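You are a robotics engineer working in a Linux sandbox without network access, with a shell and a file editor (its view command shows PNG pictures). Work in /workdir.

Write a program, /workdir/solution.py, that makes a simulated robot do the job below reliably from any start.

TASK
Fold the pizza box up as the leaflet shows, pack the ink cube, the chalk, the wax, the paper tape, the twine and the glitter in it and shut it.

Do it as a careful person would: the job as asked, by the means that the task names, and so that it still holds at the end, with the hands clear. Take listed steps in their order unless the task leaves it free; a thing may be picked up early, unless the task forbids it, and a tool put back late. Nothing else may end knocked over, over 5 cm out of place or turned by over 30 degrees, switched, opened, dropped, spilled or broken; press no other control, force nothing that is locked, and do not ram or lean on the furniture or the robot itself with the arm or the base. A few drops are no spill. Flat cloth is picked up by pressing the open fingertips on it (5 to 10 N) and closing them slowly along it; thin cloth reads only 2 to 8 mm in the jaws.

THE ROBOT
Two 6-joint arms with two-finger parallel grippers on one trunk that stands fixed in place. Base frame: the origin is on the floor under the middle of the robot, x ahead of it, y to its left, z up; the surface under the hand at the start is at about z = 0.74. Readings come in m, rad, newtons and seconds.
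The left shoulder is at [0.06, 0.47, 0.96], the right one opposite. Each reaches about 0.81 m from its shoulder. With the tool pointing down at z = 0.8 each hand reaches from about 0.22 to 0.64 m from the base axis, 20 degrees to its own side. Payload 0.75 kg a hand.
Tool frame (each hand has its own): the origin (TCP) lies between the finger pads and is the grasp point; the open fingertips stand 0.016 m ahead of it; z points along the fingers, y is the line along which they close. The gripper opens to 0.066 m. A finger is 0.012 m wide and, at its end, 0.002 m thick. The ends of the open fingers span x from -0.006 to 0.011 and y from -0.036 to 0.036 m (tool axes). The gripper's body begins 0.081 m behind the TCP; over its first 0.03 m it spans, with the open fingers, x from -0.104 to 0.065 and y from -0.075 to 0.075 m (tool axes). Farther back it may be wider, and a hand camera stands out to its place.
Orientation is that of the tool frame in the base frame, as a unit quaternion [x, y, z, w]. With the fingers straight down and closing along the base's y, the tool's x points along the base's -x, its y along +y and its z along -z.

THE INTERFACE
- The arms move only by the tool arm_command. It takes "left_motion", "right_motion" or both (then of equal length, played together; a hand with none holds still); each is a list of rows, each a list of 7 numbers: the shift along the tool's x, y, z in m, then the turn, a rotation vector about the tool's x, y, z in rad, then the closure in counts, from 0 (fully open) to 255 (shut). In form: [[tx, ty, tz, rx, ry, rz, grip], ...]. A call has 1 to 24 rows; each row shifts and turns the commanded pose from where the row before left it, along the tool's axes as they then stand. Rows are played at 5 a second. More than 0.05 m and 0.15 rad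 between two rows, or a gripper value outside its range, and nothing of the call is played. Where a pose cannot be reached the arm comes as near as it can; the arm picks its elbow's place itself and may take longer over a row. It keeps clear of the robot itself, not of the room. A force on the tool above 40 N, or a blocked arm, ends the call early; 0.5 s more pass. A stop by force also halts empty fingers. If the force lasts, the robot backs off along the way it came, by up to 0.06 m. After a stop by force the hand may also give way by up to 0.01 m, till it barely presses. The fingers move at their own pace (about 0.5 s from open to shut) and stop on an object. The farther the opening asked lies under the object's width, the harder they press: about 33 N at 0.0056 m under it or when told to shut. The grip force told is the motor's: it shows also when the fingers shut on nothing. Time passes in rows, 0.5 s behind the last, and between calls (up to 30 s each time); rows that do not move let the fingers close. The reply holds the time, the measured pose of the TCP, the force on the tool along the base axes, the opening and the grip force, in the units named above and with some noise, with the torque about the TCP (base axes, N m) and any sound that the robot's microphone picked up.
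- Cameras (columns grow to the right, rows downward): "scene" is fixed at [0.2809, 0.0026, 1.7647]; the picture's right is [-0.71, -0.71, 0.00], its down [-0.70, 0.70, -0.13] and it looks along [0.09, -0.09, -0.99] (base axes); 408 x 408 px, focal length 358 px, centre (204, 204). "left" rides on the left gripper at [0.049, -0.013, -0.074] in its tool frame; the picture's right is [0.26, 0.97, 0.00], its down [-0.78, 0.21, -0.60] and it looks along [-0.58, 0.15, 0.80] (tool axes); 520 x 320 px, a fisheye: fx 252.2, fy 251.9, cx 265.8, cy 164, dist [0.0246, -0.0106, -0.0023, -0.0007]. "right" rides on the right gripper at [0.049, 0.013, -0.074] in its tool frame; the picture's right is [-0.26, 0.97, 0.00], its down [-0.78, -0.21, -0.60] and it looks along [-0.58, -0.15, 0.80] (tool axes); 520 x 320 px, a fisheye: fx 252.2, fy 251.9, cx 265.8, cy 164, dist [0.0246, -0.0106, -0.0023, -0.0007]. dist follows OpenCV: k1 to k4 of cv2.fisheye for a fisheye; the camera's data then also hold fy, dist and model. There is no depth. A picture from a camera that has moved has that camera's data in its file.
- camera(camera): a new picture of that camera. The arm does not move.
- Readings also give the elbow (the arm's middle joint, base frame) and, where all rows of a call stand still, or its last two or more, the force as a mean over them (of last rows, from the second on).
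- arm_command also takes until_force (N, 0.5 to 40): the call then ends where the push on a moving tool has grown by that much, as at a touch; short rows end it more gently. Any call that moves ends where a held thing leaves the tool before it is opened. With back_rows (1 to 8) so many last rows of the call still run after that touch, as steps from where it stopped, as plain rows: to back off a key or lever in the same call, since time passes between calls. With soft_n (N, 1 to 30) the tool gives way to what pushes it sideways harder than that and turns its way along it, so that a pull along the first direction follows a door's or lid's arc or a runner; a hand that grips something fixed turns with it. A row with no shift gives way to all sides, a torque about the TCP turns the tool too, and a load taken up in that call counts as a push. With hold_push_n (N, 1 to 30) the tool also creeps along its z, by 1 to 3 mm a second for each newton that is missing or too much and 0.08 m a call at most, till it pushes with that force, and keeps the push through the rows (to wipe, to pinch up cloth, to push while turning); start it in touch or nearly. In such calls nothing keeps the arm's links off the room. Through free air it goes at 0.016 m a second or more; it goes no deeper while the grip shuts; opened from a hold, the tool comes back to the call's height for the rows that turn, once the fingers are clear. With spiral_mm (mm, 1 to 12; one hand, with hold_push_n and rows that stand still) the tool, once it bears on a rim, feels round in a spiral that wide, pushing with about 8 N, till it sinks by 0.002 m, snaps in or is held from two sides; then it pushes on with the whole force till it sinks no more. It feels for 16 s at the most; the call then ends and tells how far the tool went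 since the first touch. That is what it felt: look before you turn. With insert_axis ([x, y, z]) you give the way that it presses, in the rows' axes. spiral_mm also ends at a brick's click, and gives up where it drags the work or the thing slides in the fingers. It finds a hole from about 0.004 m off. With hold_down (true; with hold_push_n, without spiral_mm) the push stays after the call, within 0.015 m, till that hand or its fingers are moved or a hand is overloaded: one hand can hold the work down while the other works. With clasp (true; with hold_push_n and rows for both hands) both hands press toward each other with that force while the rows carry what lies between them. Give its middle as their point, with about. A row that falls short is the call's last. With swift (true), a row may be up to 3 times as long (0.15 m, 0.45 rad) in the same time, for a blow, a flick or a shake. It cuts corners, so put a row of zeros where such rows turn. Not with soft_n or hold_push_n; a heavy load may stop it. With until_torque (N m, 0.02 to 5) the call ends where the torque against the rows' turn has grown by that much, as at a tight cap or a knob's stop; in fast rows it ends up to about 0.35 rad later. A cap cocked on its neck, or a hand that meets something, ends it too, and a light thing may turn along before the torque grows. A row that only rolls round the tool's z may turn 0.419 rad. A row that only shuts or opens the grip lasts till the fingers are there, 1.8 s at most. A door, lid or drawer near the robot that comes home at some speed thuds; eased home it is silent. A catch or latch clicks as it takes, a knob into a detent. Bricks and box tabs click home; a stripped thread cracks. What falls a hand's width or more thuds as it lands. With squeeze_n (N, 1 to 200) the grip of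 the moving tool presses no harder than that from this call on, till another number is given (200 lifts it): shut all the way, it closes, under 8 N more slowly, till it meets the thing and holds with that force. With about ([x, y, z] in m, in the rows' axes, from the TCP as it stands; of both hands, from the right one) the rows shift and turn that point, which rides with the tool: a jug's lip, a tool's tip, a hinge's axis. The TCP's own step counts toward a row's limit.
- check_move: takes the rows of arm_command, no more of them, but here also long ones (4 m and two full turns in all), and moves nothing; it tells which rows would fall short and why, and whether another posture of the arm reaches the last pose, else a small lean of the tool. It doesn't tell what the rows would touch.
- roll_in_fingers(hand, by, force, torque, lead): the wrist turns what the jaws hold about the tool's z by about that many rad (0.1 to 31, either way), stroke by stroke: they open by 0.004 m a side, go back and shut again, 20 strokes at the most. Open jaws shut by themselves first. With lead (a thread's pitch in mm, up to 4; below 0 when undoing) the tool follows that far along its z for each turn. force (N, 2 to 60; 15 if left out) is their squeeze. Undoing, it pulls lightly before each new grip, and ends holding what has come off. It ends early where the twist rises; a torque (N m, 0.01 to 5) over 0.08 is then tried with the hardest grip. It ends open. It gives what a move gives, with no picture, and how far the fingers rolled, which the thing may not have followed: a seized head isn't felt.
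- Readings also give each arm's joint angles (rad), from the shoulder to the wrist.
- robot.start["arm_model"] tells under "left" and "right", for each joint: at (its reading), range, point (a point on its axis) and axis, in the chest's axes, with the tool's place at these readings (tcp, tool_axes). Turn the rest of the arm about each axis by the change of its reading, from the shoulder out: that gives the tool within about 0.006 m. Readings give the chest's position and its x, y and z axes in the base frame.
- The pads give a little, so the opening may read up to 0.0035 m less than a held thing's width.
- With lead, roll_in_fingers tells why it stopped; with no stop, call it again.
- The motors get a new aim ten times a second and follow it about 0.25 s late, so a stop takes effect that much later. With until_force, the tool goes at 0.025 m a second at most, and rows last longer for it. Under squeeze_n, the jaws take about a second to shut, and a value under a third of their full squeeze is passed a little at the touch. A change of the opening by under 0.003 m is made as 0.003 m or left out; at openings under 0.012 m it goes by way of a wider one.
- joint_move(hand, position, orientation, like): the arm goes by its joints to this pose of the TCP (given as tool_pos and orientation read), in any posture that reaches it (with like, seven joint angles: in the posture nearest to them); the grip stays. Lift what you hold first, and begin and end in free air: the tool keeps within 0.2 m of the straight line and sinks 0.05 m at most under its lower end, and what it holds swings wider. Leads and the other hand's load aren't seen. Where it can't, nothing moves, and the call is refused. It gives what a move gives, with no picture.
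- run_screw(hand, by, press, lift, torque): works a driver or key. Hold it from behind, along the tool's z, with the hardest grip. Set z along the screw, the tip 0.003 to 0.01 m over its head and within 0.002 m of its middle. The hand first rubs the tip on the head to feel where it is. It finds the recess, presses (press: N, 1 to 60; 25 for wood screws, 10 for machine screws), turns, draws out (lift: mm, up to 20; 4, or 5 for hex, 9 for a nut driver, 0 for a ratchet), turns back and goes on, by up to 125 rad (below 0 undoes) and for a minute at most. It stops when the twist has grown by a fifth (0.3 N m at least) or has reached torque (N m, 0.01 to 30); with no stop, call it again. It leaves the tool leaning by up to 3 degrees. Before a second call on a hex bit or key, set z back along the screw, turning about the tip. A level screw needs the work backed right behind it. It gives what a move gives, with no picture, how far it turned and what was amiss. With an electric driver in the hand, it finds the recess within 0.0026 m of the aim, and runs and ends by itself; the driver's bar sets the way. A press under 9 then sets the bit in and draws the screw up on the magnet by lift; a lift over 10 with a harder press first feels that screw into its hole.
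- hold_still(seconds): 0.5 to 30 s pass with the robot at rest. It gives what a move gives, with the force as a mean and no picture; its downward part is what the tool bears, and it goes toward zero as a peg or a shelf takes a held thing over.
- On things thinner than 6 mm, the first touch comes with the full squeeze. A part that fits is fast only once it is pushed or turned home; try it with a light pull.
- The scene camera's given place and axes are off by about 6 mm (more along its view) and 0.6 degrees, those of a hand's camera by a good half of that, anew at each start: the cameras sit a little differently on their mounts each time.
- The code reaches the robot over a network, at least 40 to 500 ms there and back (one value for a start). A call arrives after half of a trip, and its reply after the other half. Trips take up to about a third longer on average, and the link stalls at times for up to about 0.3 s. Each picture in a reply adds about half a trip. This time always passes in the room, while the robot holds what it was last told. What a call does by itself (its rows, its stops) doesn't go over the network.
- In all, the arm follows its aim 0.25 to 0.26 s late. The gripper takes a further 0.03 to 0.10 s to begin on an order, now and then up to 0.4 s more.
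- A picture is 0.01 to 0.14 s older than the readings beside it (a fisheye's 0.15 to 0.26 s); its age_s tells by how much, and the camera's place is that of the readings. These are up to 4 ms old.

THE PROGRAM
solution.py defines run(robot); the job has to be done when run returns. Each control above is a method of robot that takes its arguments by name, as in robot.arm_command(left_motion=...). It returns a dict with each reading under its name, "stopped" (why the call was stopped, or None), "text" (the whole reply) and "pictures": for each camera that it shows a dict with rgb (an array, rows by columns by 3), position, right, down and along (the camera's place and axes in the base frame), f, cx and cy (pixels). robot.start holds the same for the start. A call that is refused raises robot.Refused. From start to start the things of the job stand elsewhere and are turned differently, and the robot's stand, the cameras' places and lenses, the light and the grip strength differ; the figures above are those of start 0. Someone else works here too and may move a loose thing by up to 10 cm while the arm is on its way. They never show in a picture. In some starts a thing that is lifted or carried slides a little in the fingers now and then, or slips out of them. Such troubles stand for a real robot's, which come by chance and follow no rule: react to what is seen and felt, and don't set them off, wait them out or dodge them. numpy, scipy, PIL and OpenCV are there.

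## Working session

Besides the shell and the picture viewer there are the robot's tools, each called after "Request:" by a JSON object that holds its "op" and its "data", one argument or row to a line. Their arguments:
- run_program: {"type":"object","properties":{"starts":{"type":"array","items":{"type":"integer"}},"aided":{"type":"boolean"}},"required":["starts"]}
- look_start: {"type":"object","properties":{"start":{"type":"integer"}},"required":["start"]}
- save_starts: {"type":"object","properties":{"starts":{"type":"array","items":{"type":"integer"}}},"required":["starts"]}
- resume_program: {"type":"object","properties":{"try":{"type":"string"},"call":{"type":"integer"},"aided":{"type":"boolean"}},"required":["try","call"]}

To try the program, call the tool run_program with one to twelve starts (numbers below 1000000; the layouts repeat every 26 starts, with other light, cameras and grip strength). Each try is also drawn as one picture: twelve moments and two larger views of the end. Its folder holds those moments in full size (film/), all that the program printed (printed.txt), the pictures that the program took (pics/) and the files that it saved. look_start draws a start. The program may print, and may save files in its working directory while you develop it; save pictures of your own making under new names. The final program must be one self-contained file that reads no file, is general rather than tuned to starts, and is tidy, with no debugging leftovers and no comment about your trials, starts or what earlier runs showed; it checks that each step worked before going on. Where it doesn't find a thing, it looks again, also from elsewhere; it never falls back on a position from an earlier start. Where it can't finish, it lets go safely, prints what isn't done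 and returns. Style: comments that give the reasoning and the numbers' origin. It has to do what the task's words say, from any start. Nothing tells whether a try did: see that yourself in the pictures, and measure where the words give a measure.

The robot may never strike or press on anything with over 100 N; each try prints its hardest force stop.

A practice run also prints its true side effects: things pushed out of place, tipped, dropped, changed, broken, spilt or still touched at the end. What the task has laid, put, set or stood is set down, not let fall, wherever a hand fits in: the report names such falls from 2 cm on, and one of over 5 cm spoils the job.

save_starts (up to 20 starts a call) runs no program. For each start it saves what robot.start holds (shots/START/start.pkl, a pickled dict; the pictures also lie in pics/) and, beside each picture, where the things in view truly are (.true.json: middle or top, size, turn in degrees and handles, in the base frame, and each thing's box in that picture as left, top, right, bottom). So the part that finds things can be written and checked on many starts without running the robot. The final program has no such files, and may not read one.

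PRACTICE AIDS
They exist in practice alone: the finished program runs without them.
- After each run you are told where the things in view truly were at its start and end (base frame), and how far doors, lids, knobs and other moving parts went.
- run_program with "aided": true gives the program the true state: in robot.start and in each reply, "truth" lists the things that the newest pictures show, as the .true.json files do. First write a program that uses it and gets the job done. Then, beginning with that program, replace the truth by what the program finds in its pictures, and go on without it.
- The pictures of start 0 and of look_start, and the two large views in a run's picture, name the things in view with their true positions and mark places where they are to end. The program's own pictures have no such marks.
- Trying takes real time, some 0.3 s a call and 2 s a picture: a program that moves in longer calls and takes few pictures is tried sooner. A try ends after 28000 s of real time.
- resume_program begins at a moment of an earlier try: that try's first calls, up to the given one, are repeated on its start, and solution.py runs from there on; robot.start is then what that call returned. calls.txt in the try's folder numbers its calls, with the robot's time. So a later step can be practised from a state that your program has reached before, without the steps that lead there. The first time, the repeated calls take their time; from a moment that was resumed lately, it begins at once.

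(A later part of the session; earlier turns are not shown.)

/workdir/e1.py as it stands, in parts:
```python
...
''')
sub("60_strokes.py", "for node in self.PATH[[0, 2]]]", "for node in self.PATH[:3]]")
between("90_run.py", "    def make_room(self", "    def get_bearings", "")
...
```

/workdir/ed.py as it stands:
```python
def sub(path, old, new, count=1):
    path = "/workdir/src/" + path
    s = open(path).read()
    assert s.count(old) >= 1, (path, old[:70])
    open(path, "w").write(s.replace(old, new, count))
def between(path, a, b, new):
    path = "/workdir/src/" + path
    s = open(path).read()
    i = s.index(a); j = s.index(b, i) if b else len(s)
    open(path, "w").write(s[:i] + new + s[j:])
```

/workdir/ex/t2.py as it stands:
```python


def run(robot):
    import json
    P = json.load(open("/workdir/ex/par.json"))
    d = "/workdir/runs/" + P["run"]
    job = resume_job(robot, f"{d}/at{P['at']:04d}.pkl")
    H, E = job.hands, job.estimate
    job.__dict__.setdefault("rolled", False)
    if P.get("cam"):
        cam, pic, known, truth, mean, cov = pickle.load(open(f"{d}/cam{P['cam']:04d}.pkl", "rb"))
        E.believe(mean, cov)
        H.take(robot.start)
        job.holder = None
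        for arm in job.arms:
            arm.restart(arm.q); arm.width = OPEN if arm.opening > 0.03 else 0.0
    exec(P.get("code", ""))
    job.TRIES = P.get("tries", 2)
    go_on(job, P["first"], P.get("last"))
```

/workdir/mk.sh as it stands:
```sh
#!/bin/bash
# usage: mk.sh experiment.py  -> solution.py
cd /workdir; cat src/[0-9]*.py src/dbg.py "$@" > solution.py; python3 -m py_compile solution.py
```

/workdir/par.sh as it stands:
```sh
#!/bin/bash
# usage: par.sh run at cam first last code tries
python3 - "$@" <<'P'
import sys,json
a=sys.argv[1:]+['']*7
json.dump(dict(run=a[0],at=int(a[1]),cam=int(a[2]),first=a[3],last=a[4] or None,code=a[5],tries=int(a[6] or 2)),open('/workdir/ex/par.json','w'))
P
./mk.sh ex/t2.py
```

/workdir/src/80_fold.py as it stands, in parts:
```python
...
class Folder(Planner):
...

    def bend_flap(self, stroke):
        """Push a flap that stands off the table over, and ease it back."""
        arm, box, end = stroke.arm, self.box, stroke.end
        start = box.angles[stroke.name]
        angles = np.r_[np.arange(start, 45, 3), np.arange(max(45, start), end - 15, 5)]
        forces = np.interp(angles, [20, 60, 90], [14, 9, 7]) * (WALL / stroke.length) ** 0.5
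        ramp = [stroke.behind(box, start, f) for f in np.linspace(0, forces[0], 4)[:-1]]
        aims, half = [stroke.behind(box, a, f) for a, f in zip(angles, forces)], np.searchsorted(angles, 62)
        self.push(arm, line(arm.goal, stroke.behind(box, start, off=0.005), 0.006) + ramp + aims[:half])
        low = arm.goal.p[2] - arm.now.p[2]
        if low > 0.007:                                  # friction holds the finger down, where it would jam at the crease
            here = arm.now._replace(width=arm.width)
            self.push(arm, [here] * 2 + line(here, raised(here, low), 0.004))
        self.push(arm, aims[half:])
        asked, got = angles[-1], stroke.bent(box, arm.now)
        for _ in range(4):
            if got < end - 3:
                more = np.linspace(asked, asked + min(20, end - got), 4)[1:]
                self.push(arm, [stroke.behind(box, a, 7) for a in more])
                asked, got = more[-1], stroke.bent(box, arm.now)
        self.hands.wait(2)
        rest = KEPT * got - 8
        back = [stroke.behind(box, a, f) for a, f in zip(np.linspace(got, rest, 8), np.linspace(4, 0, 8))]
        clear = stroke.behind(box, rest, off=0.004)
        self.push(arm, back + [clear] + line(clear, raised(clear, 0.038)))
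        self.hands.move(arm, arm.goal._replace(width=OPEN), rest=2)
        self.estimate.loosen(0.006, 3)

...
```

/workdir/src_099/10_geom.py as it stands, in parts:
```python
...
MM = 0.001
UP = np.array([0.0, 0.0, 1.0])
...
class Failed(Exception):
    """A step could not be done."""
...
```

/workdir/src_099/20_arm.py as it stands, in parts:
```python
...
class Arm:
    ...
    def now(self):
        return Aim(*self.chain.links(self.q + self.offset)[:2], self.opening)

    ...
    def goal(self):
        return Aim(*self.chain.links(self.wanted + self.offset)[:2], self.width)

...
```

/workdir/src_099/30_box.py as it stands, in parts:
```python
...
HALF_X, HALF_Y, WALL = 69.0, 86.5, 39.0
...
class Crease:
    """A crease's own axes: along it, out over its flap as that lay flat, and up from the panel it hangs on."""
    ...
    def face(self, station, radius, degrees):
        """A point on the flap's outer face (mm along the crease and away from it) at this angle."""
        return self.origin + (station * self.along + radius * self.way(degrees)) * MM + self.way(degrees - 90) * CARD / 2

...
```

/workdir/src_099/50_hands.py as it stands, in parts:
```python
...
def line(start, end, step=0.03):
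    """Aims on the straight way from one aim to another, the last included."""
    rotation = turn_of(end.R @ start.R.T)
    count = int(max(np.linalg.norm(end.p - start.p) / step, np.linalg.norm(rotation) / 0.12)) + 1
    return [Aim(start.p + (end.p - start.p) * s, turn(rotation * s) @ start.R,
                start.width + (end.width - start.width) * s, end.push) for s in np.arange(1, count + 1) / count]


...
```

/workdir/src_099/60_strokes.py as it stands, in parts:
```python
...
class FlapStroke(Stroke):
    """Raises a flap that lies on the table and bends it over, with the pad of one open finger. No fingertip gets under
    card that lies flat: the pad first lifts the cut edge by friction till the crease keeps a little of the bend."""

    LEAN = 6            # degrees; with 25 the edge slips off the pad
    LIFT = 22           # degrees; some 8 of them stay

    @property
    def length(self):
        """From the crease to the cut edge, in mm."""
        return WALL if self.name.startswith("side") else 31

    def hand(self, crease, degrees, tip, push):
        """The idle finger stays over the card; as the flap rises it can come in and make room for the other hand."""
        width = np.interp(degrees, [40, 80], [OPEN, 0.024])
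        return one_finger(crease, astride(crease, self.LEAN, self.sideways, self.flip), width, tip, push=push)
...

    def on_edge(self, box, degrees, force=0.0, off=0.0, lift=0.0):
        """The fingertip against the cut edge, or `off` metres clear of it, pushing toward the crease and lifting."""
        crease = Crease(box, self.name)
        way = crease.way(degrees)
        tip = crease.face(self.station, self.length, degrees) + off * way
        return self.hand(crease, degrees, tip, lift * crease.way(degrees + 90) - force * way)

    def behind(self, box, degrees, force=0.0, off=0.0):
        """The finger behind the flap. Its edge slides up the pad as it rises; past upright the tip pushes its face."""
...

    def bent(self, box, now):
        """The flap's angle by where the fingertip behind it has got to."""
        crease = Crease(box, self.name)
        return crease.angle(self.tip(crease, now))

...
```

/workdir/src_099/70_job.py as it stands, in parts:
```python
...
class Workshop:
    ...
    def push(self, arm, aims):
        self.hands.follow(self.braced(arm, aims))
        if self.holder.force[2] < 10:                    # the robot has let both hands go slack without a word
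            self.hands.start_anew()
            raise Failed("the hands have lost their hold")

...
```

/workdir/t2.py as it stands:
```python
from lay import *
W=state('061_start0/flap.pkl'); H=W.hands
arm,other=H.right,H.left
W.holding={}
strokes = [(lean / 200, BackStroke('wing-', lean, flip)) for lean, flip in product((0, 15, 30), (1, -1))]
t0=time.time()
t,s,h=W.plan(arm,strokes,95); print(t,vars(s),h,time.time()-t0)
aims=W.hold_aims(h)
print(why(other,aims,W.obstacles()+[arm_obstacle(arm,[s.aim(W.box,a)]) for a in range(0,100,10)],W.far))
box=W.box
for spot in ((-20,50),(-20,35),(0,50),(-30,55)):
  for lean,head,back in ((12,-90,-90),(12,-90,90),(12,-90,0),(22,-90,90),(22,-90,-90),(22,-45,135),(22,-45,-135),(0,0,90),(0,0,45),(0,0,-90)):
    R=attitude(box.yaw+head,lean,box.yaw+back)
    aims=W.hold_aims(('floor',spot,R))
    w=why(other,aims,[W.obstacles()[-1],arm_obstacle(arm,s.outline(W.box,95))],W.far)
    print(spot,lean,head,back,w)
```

```bash
cd /workdir; python3 - <<'E'
from ed import *
between("80_fold.py", "    def bend_flap(self, stroke):", "        asked, got = angles[-1]", '''    def stand_up(self, stroke):
        """Push a flap that stands off the table past the 26 degrees at which its crease resists most."""
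        arm, box = stroke.arm, self.box
        start = box.angles[stroke.name]
        ramp = [stroke.behind(box, start, stroke.force(start) * share) for share in (0, 1 / 3, 2 / 3)]
        self.push(arm, line(arm.goal, stroke.behind(box, start, off=0.005), 0.006) + ramp[:2])
        if start < stroke.STOOD:
            met = stroke.reach(box, arm.now)
            self.push(arm, ramp[2:] + [stroke.behind(box, a, stroke.force(a)) for a in np.r_[start:45:3, max(45, start):stroke.STOOD + 1:5]])
            for share in (0.9, 1.1, 1.3, None):
                if start > 20 or met - stroke.reach(box, arm.now) > 0.25 * stroke.length * MM:
                    break
                if not share:
                    raise Failed("it does not give")
                self.push(arm, [stroke.behind(box, stroke.STOOD, stroke.force(0) * share)] * 2)
            if arm.goal.p[2] - arm.now.p[2] > 0.005:     # friction holds the finger down, where it would jam at the crease
                self.push(arm, [stroke.behind(box, stroke.STOOD, 3)] * 3)
        return max(start, stroke.STOOD + 5)

    def bend_flap(self, stroke):
        """Push a flap over, and ease it back."""
        arm, box, end = stroke.arm, self.box, stroke.end
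        angles = np.arange(self.stand_up(stroke), end - 15, 5)
        self.push(arm, [stroke.behind(box, a, stroke.force(a)) for a in angles])
''')
sub("60_strokes.py", '''    LIFT = 22           # degrees; some 8 of them stay
''', '''    LIFT = 22           # degrees; some 8 of them stay
    STOOD = 60          # degrees; from here on the edge slides freely on the pad
''')
sub("60_strokes.py", '''    def on_edge(self, box, degrees, force=0.0, off=0.0, lift=0.0):
        """The fingertip against the cut edge, or `off` metres clear of it, pushing toward the crease and lifting."""
        crease = Crease(box, self.name)
        way = crease.way(degrees)
        tip = crease.face(self.station, self.length, degrees) + off * way
''', '''    def force(self, degrees):
        """The push (N) behind the flap that bends it on; with more the finger would run over it."""
        return np.interp(degrees, [20, 60, 90], [14, 9, 7]) * (WALL / self.length) ** 0.5

    def on_edge(self, box, degrees, force=0.0, off=0.0, lift=0.0):
        """The fingertip against the cut edge, or `off` metres clear of it, pushing toward the crease and lifting."""
        crease = Crease(box, self.name)
        way = crease.way(degrees)
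        tip = crease.face(self.station, self.length, degrees) + off * way
''')
sub("60_strokes.py", '''    def bent(self, box, now):
        """The flap's angle by where the fingertip behind it has got to."""
''', '''    def reach(self, box, now):
        """How far (m) the fingertip is out from the crease."""
        crease = Crease(box, self.name)
        return (self.tip(crease, now) - crease.origin) @ crease.out

    def bent(self, box, now):
        """The flap's angle by where the fingertip behind it has got to."""
''')
E
sed -n '/def stand_up/,/def fold_flap/p' src/80_fold.py; cat ed.py;  ./par.sh 099_start45 297 335 "fold the left wing" "fold the left wing" "
job.holder=H.right; job.pressure=28; H.right.command=H.right.drive(-28*UP); H.right.in_step=True
H.jump(H.left,H.left.now)
E.expect({'wing+':6},2)
job.bend_flap(FlapStroke(H.left,'wing+',167,184,-30,1)); raise SystemExit" 1
```

```text
    def stand_up(self, stroke):
        """Push a flap that stands off the table past the 26 degrees at which its crease resists most."""
        arm, box = stroke.arm, self.box
        start = box.angles[stroke.name]
        ramp = [stroke.behind(box, start, stroke.force(start) * share) for share in (0, 1 / 3, 2 / 3)]
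        self.push(arm, line(arm.goal, stroke.behind(box, start, off=0.005), 0.006) + ramp[:2])
        if start < stroke.STOOD:
            met = stroke.reach(box, arm.now)
            self.push(arm, ramp[2:] + [stroke.behind(box, a, stroke.force(a)) for a in np.r_[start:45:3, max(45, start):stroke.STOOD + 1:5]])
            for share in (0.9, 1.1, 1.3, None):
                if start > 20 or met - stroke.reach(box, arm.now) > 0.25 * stroke.length * MM:
                    break
                if not share:
                    raise Failed("it does not give")
                self.push(arm, [stroke.behind(box, stroke.STOOD, stroke.force(0) * share)] * 2)
            if arm.goal.p[2] - arm.now.p[2] > 0.005:     # friction holds the finger down, where it would jam at the crease
                self.push(arm, [stroke.behind(box, stroke.STOOD, 3)] * 3)
        return max(start, stroke.STOOD + 5)

    def bend_flap(self, stroke):
        """Push a flap over, and ease it back."""
        arm, box, end = stroke.arm, self.box, stroke.end
        angles = np.arange(self.stand_up(stroke), end - 15, 5)
        self.push(arm, [stroke.behind(box, a, stroke.force(a)) for a in angles])
        asked, got = angles[-1], stroke.bent(box, arm.now)
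        for _ in range(4):
            if got < end - 3:
                more = np.linspace(asked, asked + min(20, end - got), 4)[1:]
                self.push(arm, [stroke.behind(box, a, 7) for a in more])
                asked, got = more[-1], stroke.bent(box, arm.now)
        self.hands.wait(2)
        rest = KEPT * got - 8
        back = [stroke.behind(box, a, f) for a, f in zip(np.linspace(got, rest, 8), np.linspace(4, 0, 8))]
        clear = stroke.behind(box, rest, off=0.004)
        self.push(arm, back + [clear] + line(clear, raised(clear, 0.038)))
        self.hands.move(arm, arm.goal._replace(width=OPEN), rest=2)
        self.estimate.loosen(0.006, 3)

    def fold_flap(self, name, arms, stations, wanted):
def sub(path, old, new, count=1):
    path = "/workdir/src/" + path
    s = open(path).read()
    assert s.count(old) >= 1, (path, old[:70])
    open(path, "w").write(s.replace(old, new, count))
def between(path, a, b, new):
    path = "/workdir/src/" + path
    s = open(path).read()
    i = s.index(a); j = s.index(b, i) if b else len(s)
    open(path, "w").write(s[:i] + new + s[j:])
```

Request:
{"op": "resume_program", "data": {
  "try": "099_start45",
  "call": 335,
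  "aided": true
}}

```text
start 45: the program crashed; ended at 807 s after 6 calls; force stops 0; side effects: kit box lid is still touched; picture: runs/107_start45/film.png
truly, at the start (base frame, m): pizza box middle [0.345, -0.093, 0.741], turned -73.0 degrees; ink cube middle [0.62, 0.111, 0.757], turned 71.0 degrees; pizza box inside top [0.347, -0.092, 0.743], turned -73.0 degrees; chalk middle [0.548, 0.129, 0.757], turned 76.0 degrees; wax middle [0.475, 0.147, 0.757], turned 81.0 degrees; paper tape middle [0.477, -0.346, 0.757], turned -115.0 degrees; twine middle [0.547, -0.371, 0.757], turned -110.0 degrees; glitter middle [0.618, -0.397, 0.757], turned -105.0 degrees; pizza box left back ear middle [0.4, 0.034, 0.741], turned to 0.0 degrees (shut 90.0, open 0.0); pizza box left side middle [0.315, 0.009, 0.741], turned to 0.0 degrees (shut 90.0, open 0.0); pizza box left lid wing middle [0.485, 0.049, 0.741], turned to 0.0 degrees (shut 90.0, open 0.0); pizza box left front ear middle [0.229, -0.017, 0.741], turned to 0.0 degrees (shut 90.0, open 0.0); pizza box back wall middle [0.43, -0.068, 0.741], turned to -0.0 degrees (shut 90.0, open 0.0); pizza box right side middle [0.376, -0.195, 0.741], turned to 0.0 degrees (shut 90.0, open 0.0); first narrow board middle [0.548, 0.129, 0.744], turned 76.0 degrees; pizza box right front ear middle [0.289, -0.22, 0.741], turned to 0.0 degrees (shut 90.0, open 0.0)
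truly, at the end (base frame, m): pizza box middle [0.311, -0.044, 0.742], turned -89.0 degrees; ink cube middle [0.62, 0.111, 0.757], turned 71.0 degrees; pizza box inside top [0.312, -0.044, 0.743], turned -89.0 degrees; chalk middle [0.548, 0.129, 0.757], turned 76.0 degrees; wax middle [0.475, 0.147, 0.757], turned 81.0 degrees; paper tape middle [0.477, -0.346, 0.757], turned -115.0 degrees; twine middle [0.547, -0.371, 0.757], turned -110.0 degrees; glitter middle [0.618, -0.397, 0.757], turned -105.0 degrees; pizza box left lid wing middle [0.484, 0.053, 0.748], turned to 27.0 degrees (shut 90.0, open 0.0); pizza box lid middle [0.483, -0.042, 0.741], turned to 0.1 degrees (shut 90.0, open 0.0); pizza box right lid wing middle [0.486, -0.139, 0.741], turned to 0.3 degrees (shut 90.0, open 0.0); pizza box lid flap middle [0.562, -0.042, 0.741], turned to 0.3 degrees (shut 90.0, open 0.0); pizza box back wall middle [0.399, -0.043, 0.741], turned to -0.1 degrees (shut 90.0, open 0.0); first narrow board middle [0.548, 0.129, 0.744], turned 76.0 degrees; pizza box left side middle [0.31, 0.042, 0.761], turned to 89.8 degrees (shut 90.0, open 0.0); pizza box right side middle [0.311, -0.131, 0.761], turned to 89.7 degrees (shut 90.0, open 0.0)
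truly, parts that move: pizza box left back ear turns from 90 (shut) to 0 (open) degrees: 0 at the start, 0 to 85.5 on the way, 85.4 at the end; pizza box left side turns from 90 (shut) to 0 (open) degrees: 0 at the start, 0 to 89.8 on the way, 89.8 at the end; pizza box left lid wing turns from 90 (shut) to 0 (open) degrees: 0 at the start, 0 to 27 on the way, 27 at the end; pizza box left front ear turns from 90 (shut) to 0 (open) degrees: 0 at the start, 0 to 0 on the way, 0 at the end; pizza box back wall turns from 90 (shut) to 0 (open) degrees: -0 at the start, -0.1 to -0 on the way, -0.1 at the end; pizza box right side turns from 90 (shut) to 0 (open) degrees: 0 at the start, 0 to 89.7 on the way, 89.7 at the end; pizza box right front ear turns from 90 (shut) to 0 (open) degrees: 0 at the start, 0 to 0 on the way, 0 at the end; pizza box lid turns from 90 (shut) to 0 (open) degrees: 0.1 at the start, 0.1 to 0.1 on the way, 0.1 at the end
Traceback (most recent call last):
  File "solution.py", line 2900, in run
    exec(P.get("code", ""))
    ~~~~^^^^^^^^^^^^^^^^^^^
  File "<string>", line 5, in <module>
  File "solution.py", line 2125, in bend_flap
    angles = np.arange(self.stand_up(stroke), end - 15, 5)
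                       ~~~~~~~~~~~~~^^^^^^^^
  File "solution.py", line 2116, in stand_up
    raise Failed("it does not give")
devsol.Failed: it does not give
```

```bash
cd /workdir; cat runs/107_start45/log.txt | cut -c1-200; ./par.sh 099_start41 326 369 "fold the left wing" "fold the left wing" "
job.holder=H.right; job.pressure=28; H.right.command=H.right.drive(-28*UP); H.right.in_step=True
H.jump(H.left,H.left.now)
E.expect({'wing+':6},2)
job.bend_flap(FlapStroke(H.left,'wing+',167,164,-30,1)); raise SystemExit" 1
```

```text
      [299] stand_up l [183.  76.   8.] lag [-6. -5.  2.] F [-7. 11.  5.] o 66 r [182. -33.   3.] lag [-0.  0.  0.] F [ 3. -3. 25.] o 0 | s+=90 be+=85 w+=5 [-8.5  3.3  1.1]
      [300] stand_up l [186.  82.  16.] lag [-2.  5. -7.] F [ 6.  1. -7.] o 47 r [183. -34.   3.] lag [ 0. -1. -0.] F [-1. -8. 28.] o 0 | s+=90 be+=85 w+=21 [-9.5  2.3  1.1]
      [301] stand_up l [186.  81.  16.] lag [-3.  5. -6.] F [ 9.  2. -6.] o 48 r [183. -34.   3.] lag [ 1. -1. -0.] F [  2. -10.  24.] o 0 | s+=90 be+=85 w+=22 [-9.5  2.3  1.1]
      [302] stand_up l [186.  81.  17.] lag [-2.  4. -5.] F [ 9.  5. -6.] o 48 r [183. -34.   3.] lag [ 1. -1. -0.] F [ 5. -9. 27.] o 0 | s+=90 be+=85 w+=24 [-10.5   2.3   1.1]
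      [303] stand_up l [186.  80.  19.] lag [-2.  3. -4.] F [-2. 21. -5.] o 48 r [183. -33.   2.] lag [ 1. -1. -0.] F [  6. -10.  26.] o 0 | s+=90 be+=85 w+=26 [-10.5   2.3   1.1]
```

Request:
{"op": "resume_program", "data": {
  "try": "099_start41",
  "call": 369,
  "aided": true
}}

```text
start 41: the program ran to its end; ended at 834 s after 9 calls; force stops 0; side effects: kit box lid is still touched; picture: runs/108_start41/film.png
truly, at the start (base frame, m): pizza box middle [0.378, -0.116, 0.741], turned -109.0 degrees; ink cube middle [0.296, 0.113, 0.757], turned -100.0 degrees; pizza box inside top [0.38, -0.117, 0.743], turned -109.0 degrees; chalk middle [0.371, 0.106, 0.757], turned -95.0 degrees; wax middle [0.446, 0.099, 0.757], turned -90.0 degrees; paper tape middle [0.352, -0.314, 0.757], turned -128.0 degrees; twine middle [0.415, -0.355, 0.757], turned -123.0 degrees; glitter middle [0.478, -0.396, 0.757], turned -118.0 degrees; first narrow board middle [0.371, 0.106, 0.744], turned -95.0 degrees; pizza box left front ear middle [0.328, 0.014, 0.741], turned to 0.0 degrees (shut 90.0, open 0.0); pizza box left side middle [0.413, -0.016, 0.741], turned to 0.0 degrees (shut 90.0, open 0.0); pizza box front wall middle [0.294, -0.087, 0.741], turned to -0.0 degrees (shut 90.0, open 0.0); pizza box wall top middle [0.273, -0.079, 0.741], turned to -0.0 degrees (shut 90.0, open 0.0); second narrow board middle [0.415, -0.355, 0.744], turned -123.0 degrees; pizza box inner wall middle [0.252, -0.072, 0.741], turned to 0.0 degrees (shut 90.0, open 0.0); pizza box right side middle [0.343, -0.216, 0.741], turned to 0.0 degrees (shut 90.0, open 0.0)
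truly, at the end (base frame, m): pizza box middle [0.284, -0.064, 0.742], turned -95.0 degrees; ink cube middle [0.296, 0.113, 0.757], turned -100.0 degrees; pizza box inside top [0.286, -0.064, 0.743], turned -95.0 degrees; chalk middle [0.371, 0.106, 0.757], turned -95.0 degrees; wax middle [0.446, 0.099, 0.757], turned -90.0 degrees; paper tape middle [0.352, -0.314, 0.757], turned -128.0 degrees; glitter middle [0.478, -0.396, 0.757], turned -118.0 degrees; pizza box lid middle [0.456, -0.077, 0.741], turned to 0.1 degrees (shut 90.0, open 0.0); pizza box right lid wing middle [0.451, -0.174, 0.742], turned to 0.4 degrees (shut 90.0, open 0.0); pizza box left lid wing middle [0.465, 0.003, 0.756], turned to 94.2 degrees (shut 90.0, open 0.0); pizza box back wall middle [0.373, -0.071, 0.741], turned to -0.1 degrees (shut 90.0, open 0.0); pizza box right back ear middle [0.347, -0.134, 0.761], turned to 83.9 degrees (shut 90.0, open 0.0); pizza box lid flap middle [0.535, -0.084, 0.741], turned to 0.2 degrees (shut 90.0, open 0.0); pizza box left back ear middle [0.357, -0.005, 0.761], turned to 84.7 degrees (shut 90.0, open 0.0); first narrow board middle [0.371, 0.106, 0.744], turned -95.0 degrees; pizza box right side middle [0.277, -0.151, 0.761], turned to 88.6 degrees (shut 90.0, open 0.0)
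truly, parts that move: pizza box left front ear turns from 90 (shut) to 0 (open) degrees: 0 at the start, 0 to 0 on the way, 0 at the end; pizza box left side turns from 90 (shut) to 0 (open) degrees: 0 at the start, 0 to 88.7 on the way, 88.7 at the end; pizza box front wall turns from 90 (shut) to 0 (open) degrees: -0 at the start, -0 to -0 on the way, -0 at the end; pizza box wall top turns from 90 (shut) to 0 (open) degrees: -0 at the start, -0 to -0 on the way, -0 at the end; pizza box inner wall turns from 90 (shut) to 0 (open) degrees: 0 at the start, 0 to 0 on the way, 0 at the end; pizza box right side turns from 90 (shut) to 0 (open) degrees: 0 at the start, 0 to 88.7 on the way, 88.6 at the end; pizza box lid turns from 90 (shut) to 0 (open) degrees: 0.1 at the start, 0.1 to 0.1 on the way, 0.1 at the end; pizza box left lid wing turns from 90 (shut) to 0 (open) degrees: 5.8 at the start, 5.8 to 166.4 on the way, 94.2 at the end
```

```bash
cd /workdir; cat runs/108_start41/log.txt | cut -c1-200
```

```text
      [328] stand_up l [165.  76.   8.] lag [-3. -4.  2.] F [-5. 12.  3.] o 66 r [162. -36.   4.] lag [0. 0. 0.] F [ 2. -5. 26.] o 0 | s+=89 be+=85 w+=7 be-=84 [-1.5  5.3  1.6]
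      [329] stand_up l [168.  81.  17.] lag [-0.  5. -5.] F [ 6. -1. -8.] o 48 r [162. -37.   4.] lag [ 1. -1. -0.] F [ 2. -6. 26.] o 0 | s+=89 be+=85 w+=26 be-=84 [-2.5  4.3  2.6]
      [330] stand_up l [168.  81.  18.] lag [-0.  5. -5.] F [ 6.  5. -7.] o 48 r [162. -37.   4.] lag [ 1. -1. -0.] F [ 3. -8. 24.] o 0 | s+=89 be+=85 w+=27 be-=84 [-2.5  4.3  2.6]
      [331] stand_up l [157.  58.  31.] lag [-11. -18.   9.] F [ 5.  6. -4.] o 46 r [162. -37.   4.] lag [ 0. -1. -0.] F [ 2. -8. 22.] o 0 | s+=89 be+=85 w+=86 be-=84 [-2.5  4.3  2.6]
      [332] bend_flap l [153.  42.  14.] lag [-15. -12.  -3.] F [-6. 12.  7.] o 24 r [162. -37.   4.] lag [ 0. -1. -0.] F [ 0. -2. 25.] o 0 | s+=89 be+=85 w+=165 be-=84 [-1.5  5.3  2.6]
      [334] bend_flap l [169.  77.  65.] lag [ 0. -0.  1.] F [ 0.  0. -7.] o 24 r [162. -36.   4.] lag [ 0. -1. -0.] F [-3. -3. 24.] o 0 | be+=85 w+=94 s-=89 be-=84 [-1.5  5.3  2.6]
      [335] bend_flap l [169.  77.  67.] lag [ 1. -1.  3.] F [ 4. -6. -6.] o 66 | be+=85 w+=94 s-=89 be-=84 [-1.5  5.3  2.6]
```

```bash
cd /workdir; python3 - <<'E'
from ed import *
between("80_fold.py", "            for share in (0.9, 1.1, 1.3, None):", "            if arm.goal.p[2] - arm.now.p[2] > 0.005:", '''            harder, lifts = stroke.behind(box, stroke.STOOD, 1.1 * stroke.force(0)), iter((0, 3, 6, 9))
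            while start < 20 and met - stroke.reach(box, arm.now) < 0.25 * stroke.length * MM:
                lift = next(lifts, None)
                if lift is None:
                    raise Failed("it does not give")
                self.push(arm, [harder._replace(push=harder.push + lift * UP)] * 2)
''')
E
./par.sh 099_start45 297 335 "fold the left wing" "fold the left wing" "
job.holder=H.right; job.pressure=28; H.right.command=H.right.drive(-28*UP); H.right.in_step=True
H.jump(H.left,H.left.now)
E.expect({'wing+':6},2)
job.bend_flap(FlapStroke(H.left,'wing+',167,184,-30,1)); raise SystemExit" 1
```

```text
(no output)
```

Request:
{"op": "resume_program", "data": {
  "try": "099_start45",
  "call": 335,
  "aided": true
}}

```text
start 45: the program ran to its end; ended at 818 s after 9 calls; force stops 0; side effects: kit box lid is still touched; picture: runs/109_start45/film.png
truly, at the start (base frame, m): pizza box middle [0.345, -0.093, 0.741], turned -73.0 degrees; ink cube middle [0.62, 0.111, 0.757], turned 71.0 degrees; pizza box inside top [0.347, -0.092, 0.743], turned -73.0 degrees; chalk middle [0.548, 0.129, 0.757], turned 76.0 degrees; wax middle [0.475, 0.147, 0.757], turned 81.0 degrees; paper tape middle [0.477, -0.346, 0.757], turned -115.0 degrees; twine middle [0.547, -0.371, 0.757], turned -110.0 degrees; glitter middle [0.618, -0.397, 0.757], turned -105.0 degrees; pizza box left back ear middle [0.4, 0.034, 0.741], turned to 0.0 degrees (shut 90.0, open 0.0); pizza box left side middle [0.315, 0.009, 0.741], turned to 0.0 degrees (shut 90.0, open 0.0); pizza box left lid wing middle [0.485, 0.049, 0.741], turned to 0.0 degrees (shut 90.0, open 0.0); pizza box left front ear middle [0.229, -0.017, 0.741], turned to 0.0 degrees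 (shut 90.0, open 0.0); pizza box back wall middle [0.43, -0.068, 0.741], turned to -0.0 degrees (shut 90.0, open 0.0); pizza box right side middle [0.376, -0.195, 0.741], turned to 0.0 degrees (shut 90.0, open 0.0); first narrow board middle [0.548, 0.129, 0.744], turned 76.0 degrees; pizza box right front ear middle [0.289, -0.22, 0.741], turned to 0.0 degrees (shut 90.0, open 0.0)
truly, at the end (base frame, m): pizza box middle [0.31, -0.045, 0.742], turned -89.0 degrees; ink cube middle [0.62, 0.111, 0.757], turned 71.0 degrees; pizza box inside top [0.312, -0.045, 0.743], turned -89.0 degrees; chalk middle [0.548, 0.129, 0.757], turned 76.0 degrees; wax middle [0.475, 0.147, 0.757], turned 81.0 degrees; paper tape middle [0.477, -0.346, 0.757], turned -115.0 degrees; twine middle [0.547, -0.371, 0.757], turned -110.0 degrees; glitter middle [0.618, -0.397, 0.757], turned -105.0 degrees; pizza box lid middle [0.482, -0.042, 0.741], turned to 0.1 degrees (shut 90.0, open 0.0); pizza box right lid wing middle [0.486, -0.139, 0.742], turned to 0.4 degrees (shut 90.0, open 0.0); pizza box left lid wing middle [0.483, 0.048, 0.754], turned to 56.8 degrees (shut 90.0, open 0.0); pizza box lid flap middle [0.561, -0.041, 0.741], turned to 0.3 degrees (shut 90.0, open 0.0); pizza box back wall middle [0.399, -0.043, 0.741], turned to -0.1 degrees (shut 90.0, open 0.0); first narrow board middle [0.548, 0.129, 0.744], turned 76.0 degrees; pizza box left side middle [0.309, 0.042, 0.761], turned to 89.7 degrees (shut 90.0, open 0.0); pizza box right side middle [0.311, -0.131, 0.761], turned to 89.7 degrees (shut 90.0, open 0.0)
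truly, parts that move: pizza box left back ear turns from 90 (shut) to 0 (open) degrees: 0 at the start, 0 to 85.5 on the way, 85.4 at the end; pizza box left side turns from 90 (shut) to 0 (open) degrees: 0 at the start, 0 to 89.8 on the way, 89.7 at the end; pizza box left lid wing turns from 90 (shut) to 0 (open) degrees: 0 at the start, 0 to 107.2 on the way, 56.8 at the end; pizza box left front ear turns from 90 (shut) to 0 (open) degrees: 0 at the start, 0 to 0 on the way, 0 at the end; pizza box back wall turns from 90 (shut) to 0 (open) degrees: -0 at the start, -0.1 to -0 on the way, -0.1 at the end; pizza box right side turns from 90 (shut) to 0 (open) degrees: 0 at the start, 0 to 89.7 on the way, 89.7 at the end; pizza box right front ear turns from 90 (shut) to 0 (open) degrees: 0 at the start, 0 to 0 on the way, 0 at the end; pizza box lid turns from 90 (shut) to 0 (open) degrees: 0.1 at the start, 0.1 to 0.1 on the way, 0.1 at the end
```

```bash
cd /workdir; cat runs/109_start45/log.txt | cut -c1-200; grep -n "force\b" src/60_strokes.py | head -40
```

```text
      [299] stand_up l [183.  76.   8.] lag [-6. -5.  2.] F [-7. 11.  5.] o 66 r [182. -33.   3.] lag [-0.  0.  0.] F [ 3. -3. 25.] o 0 | s+=90 be+=85 w+=5 [-8.5  3.3  1.1]
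      [300] stand_up l [186.  81.  16.] lag [-2.  5. -7.] F [10. -3. -7.] o 47 r [183. -34.   3.] lag [ 0. -1. -0.] F [ 3. -6. 27.] o 0 | s+=90 be+=85 w+=21 [-9.5  2.3  1.1]
      [301] stand_up l [186.  81.  16.] lag [-2.  5. -6.] F [ 3. 12. -5.] o 48 r [183. -34.   2.] lag [ 1. -1. -0.] F [  5. -10.  25.] o 0 | s+=90 be+=85 w+=22 [-10.5   2.3   1.1]
      [302] stand_up l [168.  48.  35.] lag [-20. -28.  13.] F [ 3.  5. -5.] o 46 r [182. -33.   2.] lag [-0. -0. -0.] F [ 3. -9. 26.] o 0 | s+=90 be+=85 w+=107 [-9.5  3.3  1.1]
      [303] bend_flap l [171.  46.   7.] lag [-17.  -8. -10.] F [-10.  13.   4.] o 24 r [182. -34.   3.] lag [-0. -1. -0.] F [-6. -8. 29.] o 0 | s+=90 be+=85 w+=57 [-9.5  3.3  1.1]
      [305] bend_flap l [188.  76.  64.] lag [ 0.  1. -0.] F [-1.  0. -7.] o 24 r [182. -34.   3.] lag [ 0. -1. -0.] F [-9. -8. 28.] o 0 | s+=90 be+=85 w+=57 [-9.5  3.3  1.1]
      [306] bend_flap l [189.  76.  66.] lag [1. 1. 2.] F [ 1.  2. -6.] o 66 | s+=90 be+=85 w+=57 [-9.5  3.3  1.1]
24:def holds(box, arm, spots, force=HOLD):
33:            aim = Aim(spot - UP * lowest, R, 0.0, -force * UP)
38:def on_flank(point, heading, lean, roll, inward, force):
42:    aim = Aim(point - flank[np.argmin(flank @ (UP + 0.3 * inward))], R, 0.0, force * (0.15 * inward - UP))
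107:    def force(self, degrees):
111:    def on_edge(self, box, degrees, force=0.0, off=0.0, lift=0.0):
116:        return self.hand(crease, degrees, tip, lift * crease.way(degrees + 90) - force * way)
118:    def behind(self, box, degrees, force=0.0, off=0.0):
125:        return self.hand(crease, degrees, tip, force * inward)
210:    def against(self, box, wall, bend, depth, force=0.0, off=0.0):
217:        return one_finger(crease, astride(crease, self.LEAN, self.sideways, self.flip), width, tip, push=force * inward)
257:    def aim(self, box, wall, top, bend, radius, gap, force=0.0, off=0.0):
267:        return one_finger(crease, R, width, tip, outer=-1, push=-force * outward)
355:    def aim(self, box, wall, bend, force=0.0, off=0.0):
362:        return one_finger(crease, R, OPEN, tip, push=force * inward)
374:    def on_lid(self, box, bend, lean, radius, force):
378:        return one_finger(crease, astride(crease, lean, self.sideways, self.flip), OPEN, tip, push=force * crease.way(180 + bend))
```

```bash
cd /workdir; cat src/85_pack.py; sed -n 1,30p src/10_geom.py
```

```text
# ---------------------------------------------------------------- packing

# Six places on the floor (mm) that leave a finger's room between the things and to the walls.
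SLOTS = list(product((-22, 34), (-50, 0, 50)))
Errand = namedtuple("Errand", "arm grasp via place slot")


def grasps(thing, seen):
    """Ways (price, aim) to take a thing by its sides. The tool leans only about the line of the jaws, so that the pads
    lie flat on it. The tips stay 3 mm over what it stands on, and the jaws leave it 4 mm a side."""
    if thing.width:
        jaws = [(seen.yaw + a, thing.width if a % 180 else thing.length) for a in range(0, 360, 90)]
    else:
        jaws = [(a, thing.length) for a in range(0, 360, 30)]
    options = []
    for (yaw, size), lean in product(jaws, (0, -15, 15, -30, 30)):
        R = about(toward(yaw), lean) @ attitude(0, 0, yaw - 90)
        depth = (thing.height / 2 - 3) * MM - TIP_HALF * abs(R[2, 0])
        tip = seen.foot + UP * thing.height / 2 * MM - R[:, 2] * depth / R[2, 2]
        options.append((abs(lean) / 150 + (size - (thing.width or size)) / 40, Aim(tip, R, (size + 8) * MM)))
    return options


class Packer(Folder):

    SURE = 0.72                          # in a hand's picture true sightings score 0.8 (in glare 0.65), false ones 0.6
    CARRY = 0.048                        # a thing's underside over the table: 7 mm over the side walls, and no more

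    def make_room(self):
        """Midway between the arms, where they can shut the box, they can also fill it. It is best slid while empty."""
        self.let_go()
        with suppress(NoRoom):
            self.arrange(self.lid_strokes(), centred=True)

    def on_ground(self, point):
        """The point on the table, a board or the box's floor that lies under this one."""
        on_board = any(cv2.pointPolygonTest(np.float32(corners[:, :2]), tuple(point[:2]), False) > 0 for corners in self.boards)
        in_box = depth_in("floor", self.box.local(point)) > 0
        return np.array([*point[:2], TABLE_Z + (CARD if in_box else BOARD[2] if on_board else 0)])

    def sight(self, view, colours, thing, near, radius):
        """Look for a thing around a point in a hand's picture, and tell whether it is there. Right at the point less
        evidence will do."""
        taken = [seen.foot for other, seen in self.things.items() if other is not thing and seen.score > 0]
        there, around = (find_thing(view, colours, thing, self.on_ground(near), reach, taken) for reach in (0.015, radius))
        if self.on_ground(around.foot)[2] != around.foot[2]:
            around = find_thing(view, colours, thing, self.on_ground(around.foot), 0.03, taken)
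        seen = max(there._replace(score=there.score + 0.15), around, key=lambda sighting: sighting.score)
        if seen.score > self.SURE:
            self.note(thing, seen)
        return seen.score > self.SURE

    def glance(self, arm):
        picture, colours = self.shoot(arm.name)
        return self.estimate.view(arm.name, picture), colours

    def seek(self, thing):
        """Find a thing from near by: where it was, in the box, on the boards, and all over the table."""
        table = [np.array([x, y, TABLE_Z]) for x in (0.28, 0.48) for y in (0.2, -0.2, 0.38, -0.38)]
        for place in [self.things[thing].foot, self.box.origin] + [corners.mean(0) for corners in self.boards] + table:
            arm = self.nearest_arm(place)
            with suppress(Failed):
                self.turn_to(arm, self.on_ground(place), 0.12)
                if self.sight(*self.glance(arm), thing, place, 0.16):
                    return
        raise Failed("it is not to be found")

    def free_slots(self, thing):
        taken = [self.box.local(seen.foot)[:2] for other, seen in self.things.items() if other is not thing]
        return [slot for slot in SLOTS if all(np.linalg.norm(place - slot) > 40 for place in taken)]

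    def carried(self, grasp, via, place, foot):
        """The corners of the way on which a thing, taken where its underside is at `foot`, gets over its place."""
        start = raised(grasp, TABLE_Z + self.CARRY - foot[2])
        end = raised(place, self.CARRY - CARD)
        return [start] + [Aim(np.r_[point[:2], end.p[2]], end.R, end.width) for point in via] + [end]

    def errands(self, thing, arm, grasp):
        """Ways (price, errand) to bring a thing from this grasp to a free place. Each arm fills its own side first,
        and the one that is nearer to the box leaves the near places to the other."""
        box, seen = self.box, self.things[thing]
        beside = box.at(-10, np.copysign(135, box.local(seen.foot)[1]), 0)
        turns_tried = wrap(box.yaw - seen.yaw, 90) + np.arange(-135, 136, 15)
        for slot, degrees, via in product(self.free_slots(thing), turns_tried, ([], [beside])):
            R = about(UP, degrees)
            place = Aim(box.at(*slot, 3) + R @ (grasp.p - seen.foot), R @ grasp.R, grasp.width)
            askew = abs(wrap(seen.yaw + degrees - box.yaw, 90)) if thing.width else 0
            selfish = (slot[0] < 0) * np.clip(10 * arm.side * box.origin[1], 0, 0.3)
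            yield ((50 - slot[1] * arm.side) / 100 + selfish + abs(degrees) / 600 + askew / 100 + 0.1 * len(via),
                   Errand(arm, grasp, via, place, slot))

    def plan_errand(self, thing):
        """The cost of the roomiest way to bring a thing into the box, and that errand; or None."""
        foot, best = self.things[thing].foot, (2 * NO_ROOM, None)
        walls = [name for name in NAMES if name not in carried_by("back")]
        around = self.clutter(thing) + [Obstacle(self.box.standing(walls), 0.006, -0.001),
                                        Obstacle(self.box.standing(carried_by("back")), 0.025, 0.004)]

        def cost(errand, limit):
            way = through(self.carried(errand.grasp, errand.via, errand.place, foot), 0.04)
            return crowding(errand.arm, [errand.grasp] + way + [errand.place], around, limit)

        for arm in self.arms:
            for price, grasp in cheapest(grasps(thing, self.things[thing]),
                                         lambda aim, limit: crowding(arm, [raised(aim, 0.06), aim], around, limit), 10):
                for more, errand in cheapest(self.errands(thing, arm, grasp), cost, 1, min(NO_ROOM, best[0] - price)):
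                    best = (price + more, errand)
        return best

    def make_way(self, thing):
        """Slide the box to where a thing can be brought into it. What is most often in the way is the open lid."""
        box, foot = self.box, self.things[thing].foot
        lid = corners_of(box.standing(carried_by("back")))

        def cost(move):
            with self.estimate.supposing(move):
                return self.plan_errand(thing)[0]

        slide = self.best_slide(lambda moves: -4 * np.linalg.norm(slid(lid, box, moves)[..., :2] - foot[:2], axis=-1).min(1).clip(0, 0.2),
                                cost, 2 * NO_ROOM)
        if slide is None:
            raise NoRoom("no hand can bring it into the box")
        self.slide(slide)

    def hover(self, thing):
        """Bring a hand over a thing, till a last look finds it where the grasp was planned. Gives the errand."""
        for _ in range(5):
            planned, (_, errand) = self.things[thing], self.plan_errand(thing)
            if errand is None:
                self.make_way(thing)
                continue
            self.park(self.hands.other(errand.arm))
            self.travel(errand.arm, backed(errand.grasp, 0.06)._replace(width=OPEN))
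            if not self.sight(*self.glance(errand.arm), thing, planned.foot, 0.12):
                self.seek(thing)
                continue
            seen = self.things[thing]
            turned = wrap(seen.yaw - planned.yaw, 90 if thing.width == thing.length else 180)
            if np.linalg.norm(seen.foot - planned.foot) < 0.012 and abs(turned) < 12:
                R = about(UP, turned)
                return errand._replace(grasp=errand.grasp._replace(p=seen.foot + R @ (errand.grasp.p - planned.foot), R=R @ errand.grasp.R))
        raise Failed("it is never where it was just seen")

    def pick(self, thing, errand):
        hands, arm, grasp = self.hands, errand.arm, errand.grasp
        others = self.obstacles(self.box, but=thing)
        _, (wide,) = roomiest(arm, [(-more * 10, [grasp._replace(width=grasp.width + more)]) for more in (0.02, 0.01, 0)], others, np.inf)
        hands.follow({arm: through([arm.goal, backed(wide, 0.025)], 0.012) + line(backed(wide, 0.025), wide, 0.005)}, rest=1)
        if arm.now.p[2] - wide.p[2] > 0.008:
            raise Failed("a finger has landed on it")
        hands.follow({arm: [grasp._replace(width=0.0)]}, rest=5, squeeze_n=12)       # N; the things weigh a few grams
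        if abs(arm.opening + 0.009 - grasp.width) > 0.007:
            raise Failed("the fingers did not get it")

    def set_down(self, arm, place):
        """Lower what the hand holds till it stands, whether or not it has slid in the fingers, and let go."""
        touch = raised(place._replace(width=0.0), -0.002)
        self.hands.follow({arm: line(arm.goal, raised(touch, 0.012), 0.012) + line(raised(touch, 0.012), touch, 0.003)}, rest=1)
        self.hands.follow({arm: [touch._replace(width=arm.opening + 0.008)]}, rest=2)
        self.hands.move(arm, backed(arm.goal, 0.02), raised(backed(arm.goal, 0.02), 0.03), step=0.008, squeeze_n=200)
        self.hands.move(arm, raised(arm.goal._replace(width=OPEN), 0.01), rest=2)

    def pack(self, thing):
        self.let_go()
        errand = self.hover(thing)
        hands, arm, box, seen = self.hands, errand.arm, self.box, self.things[thing]
        self.pick(thing, errand)
        way = [aim._replace(width=0.0) for aim in self.carried(errand.grasp, errand.via, errand.place, seen.foot)]
        held = errand.grasp.p - seen.foot
        try:
            hands.follow({arm: line(arm.goal, way[0], 0.01) + through(way, 0.02)}, rest=1)
            self.estimate.drift(arm)
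            self.estimate.loosen(0.002, 1)
            if not self.look(arm):
                raise Failed("the box is not to be made out")
            self.set_down(arm, box.carry([errand.place], self.box)[0])
        except (Failed, hands.robot.Refused):
            if arm.opening > 0.01:
                self.set_down(arm, arm.now._replace(p=self.on_ground(arm.now.p) + UP * held[2]))
            raise
        finally:
            self.note(thing, seen._replace(foot=self.on_ground(arm.now.p), score=0))
        self.estimate.loosen(0.002, 1)
        self.look(arm)
        if not self.sight(*self.glance(arm), thing, self.box.at(*errand.slot, 3), 0.05):
            self.seek(thing)

    def take_stock(self):
        """Before the lid hides them, see that each thing is still where it belongs; one that is not is packed again."""
        arm = self.nearest_arm(self.box.origin)
        self.turn_to(arm, self.box.origin, 0.12)
        self.look(arm)
        view, colours = self.glance(arm)
        for thing in THINGS:
            if not self.sight(view, colours, thing, self.things[thing].foot, 0.02):
                self.seek(thing)
        for thing in THINGS:
            if not self.packed(thing):
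                self.pack(thing)
                raise Failed(f"the {thing.name} had to be put in its place again")
import re
from collections import Counter, namedtuple
from contextlib import contextmanager, suppress
from functools import lru_cache, partial
from itertools import product

import cv2
import numpy as np
from scipy.spatial.transform import Rotation

MM = 0.001
UP = np.array([0.0, 0.0, 1.0])
TABLE_Z = 0.74                       # from the robot's description


class Failed(Exception):
    """A step could not be done."""


class NoRoom(Failed):
    """No way was found that keeps the hands clear."""


class FellShort(Failed):
    """The robot would not take a hand all the way."""


class Slipped(Failed):
    """What the fingers held has left them."""
```

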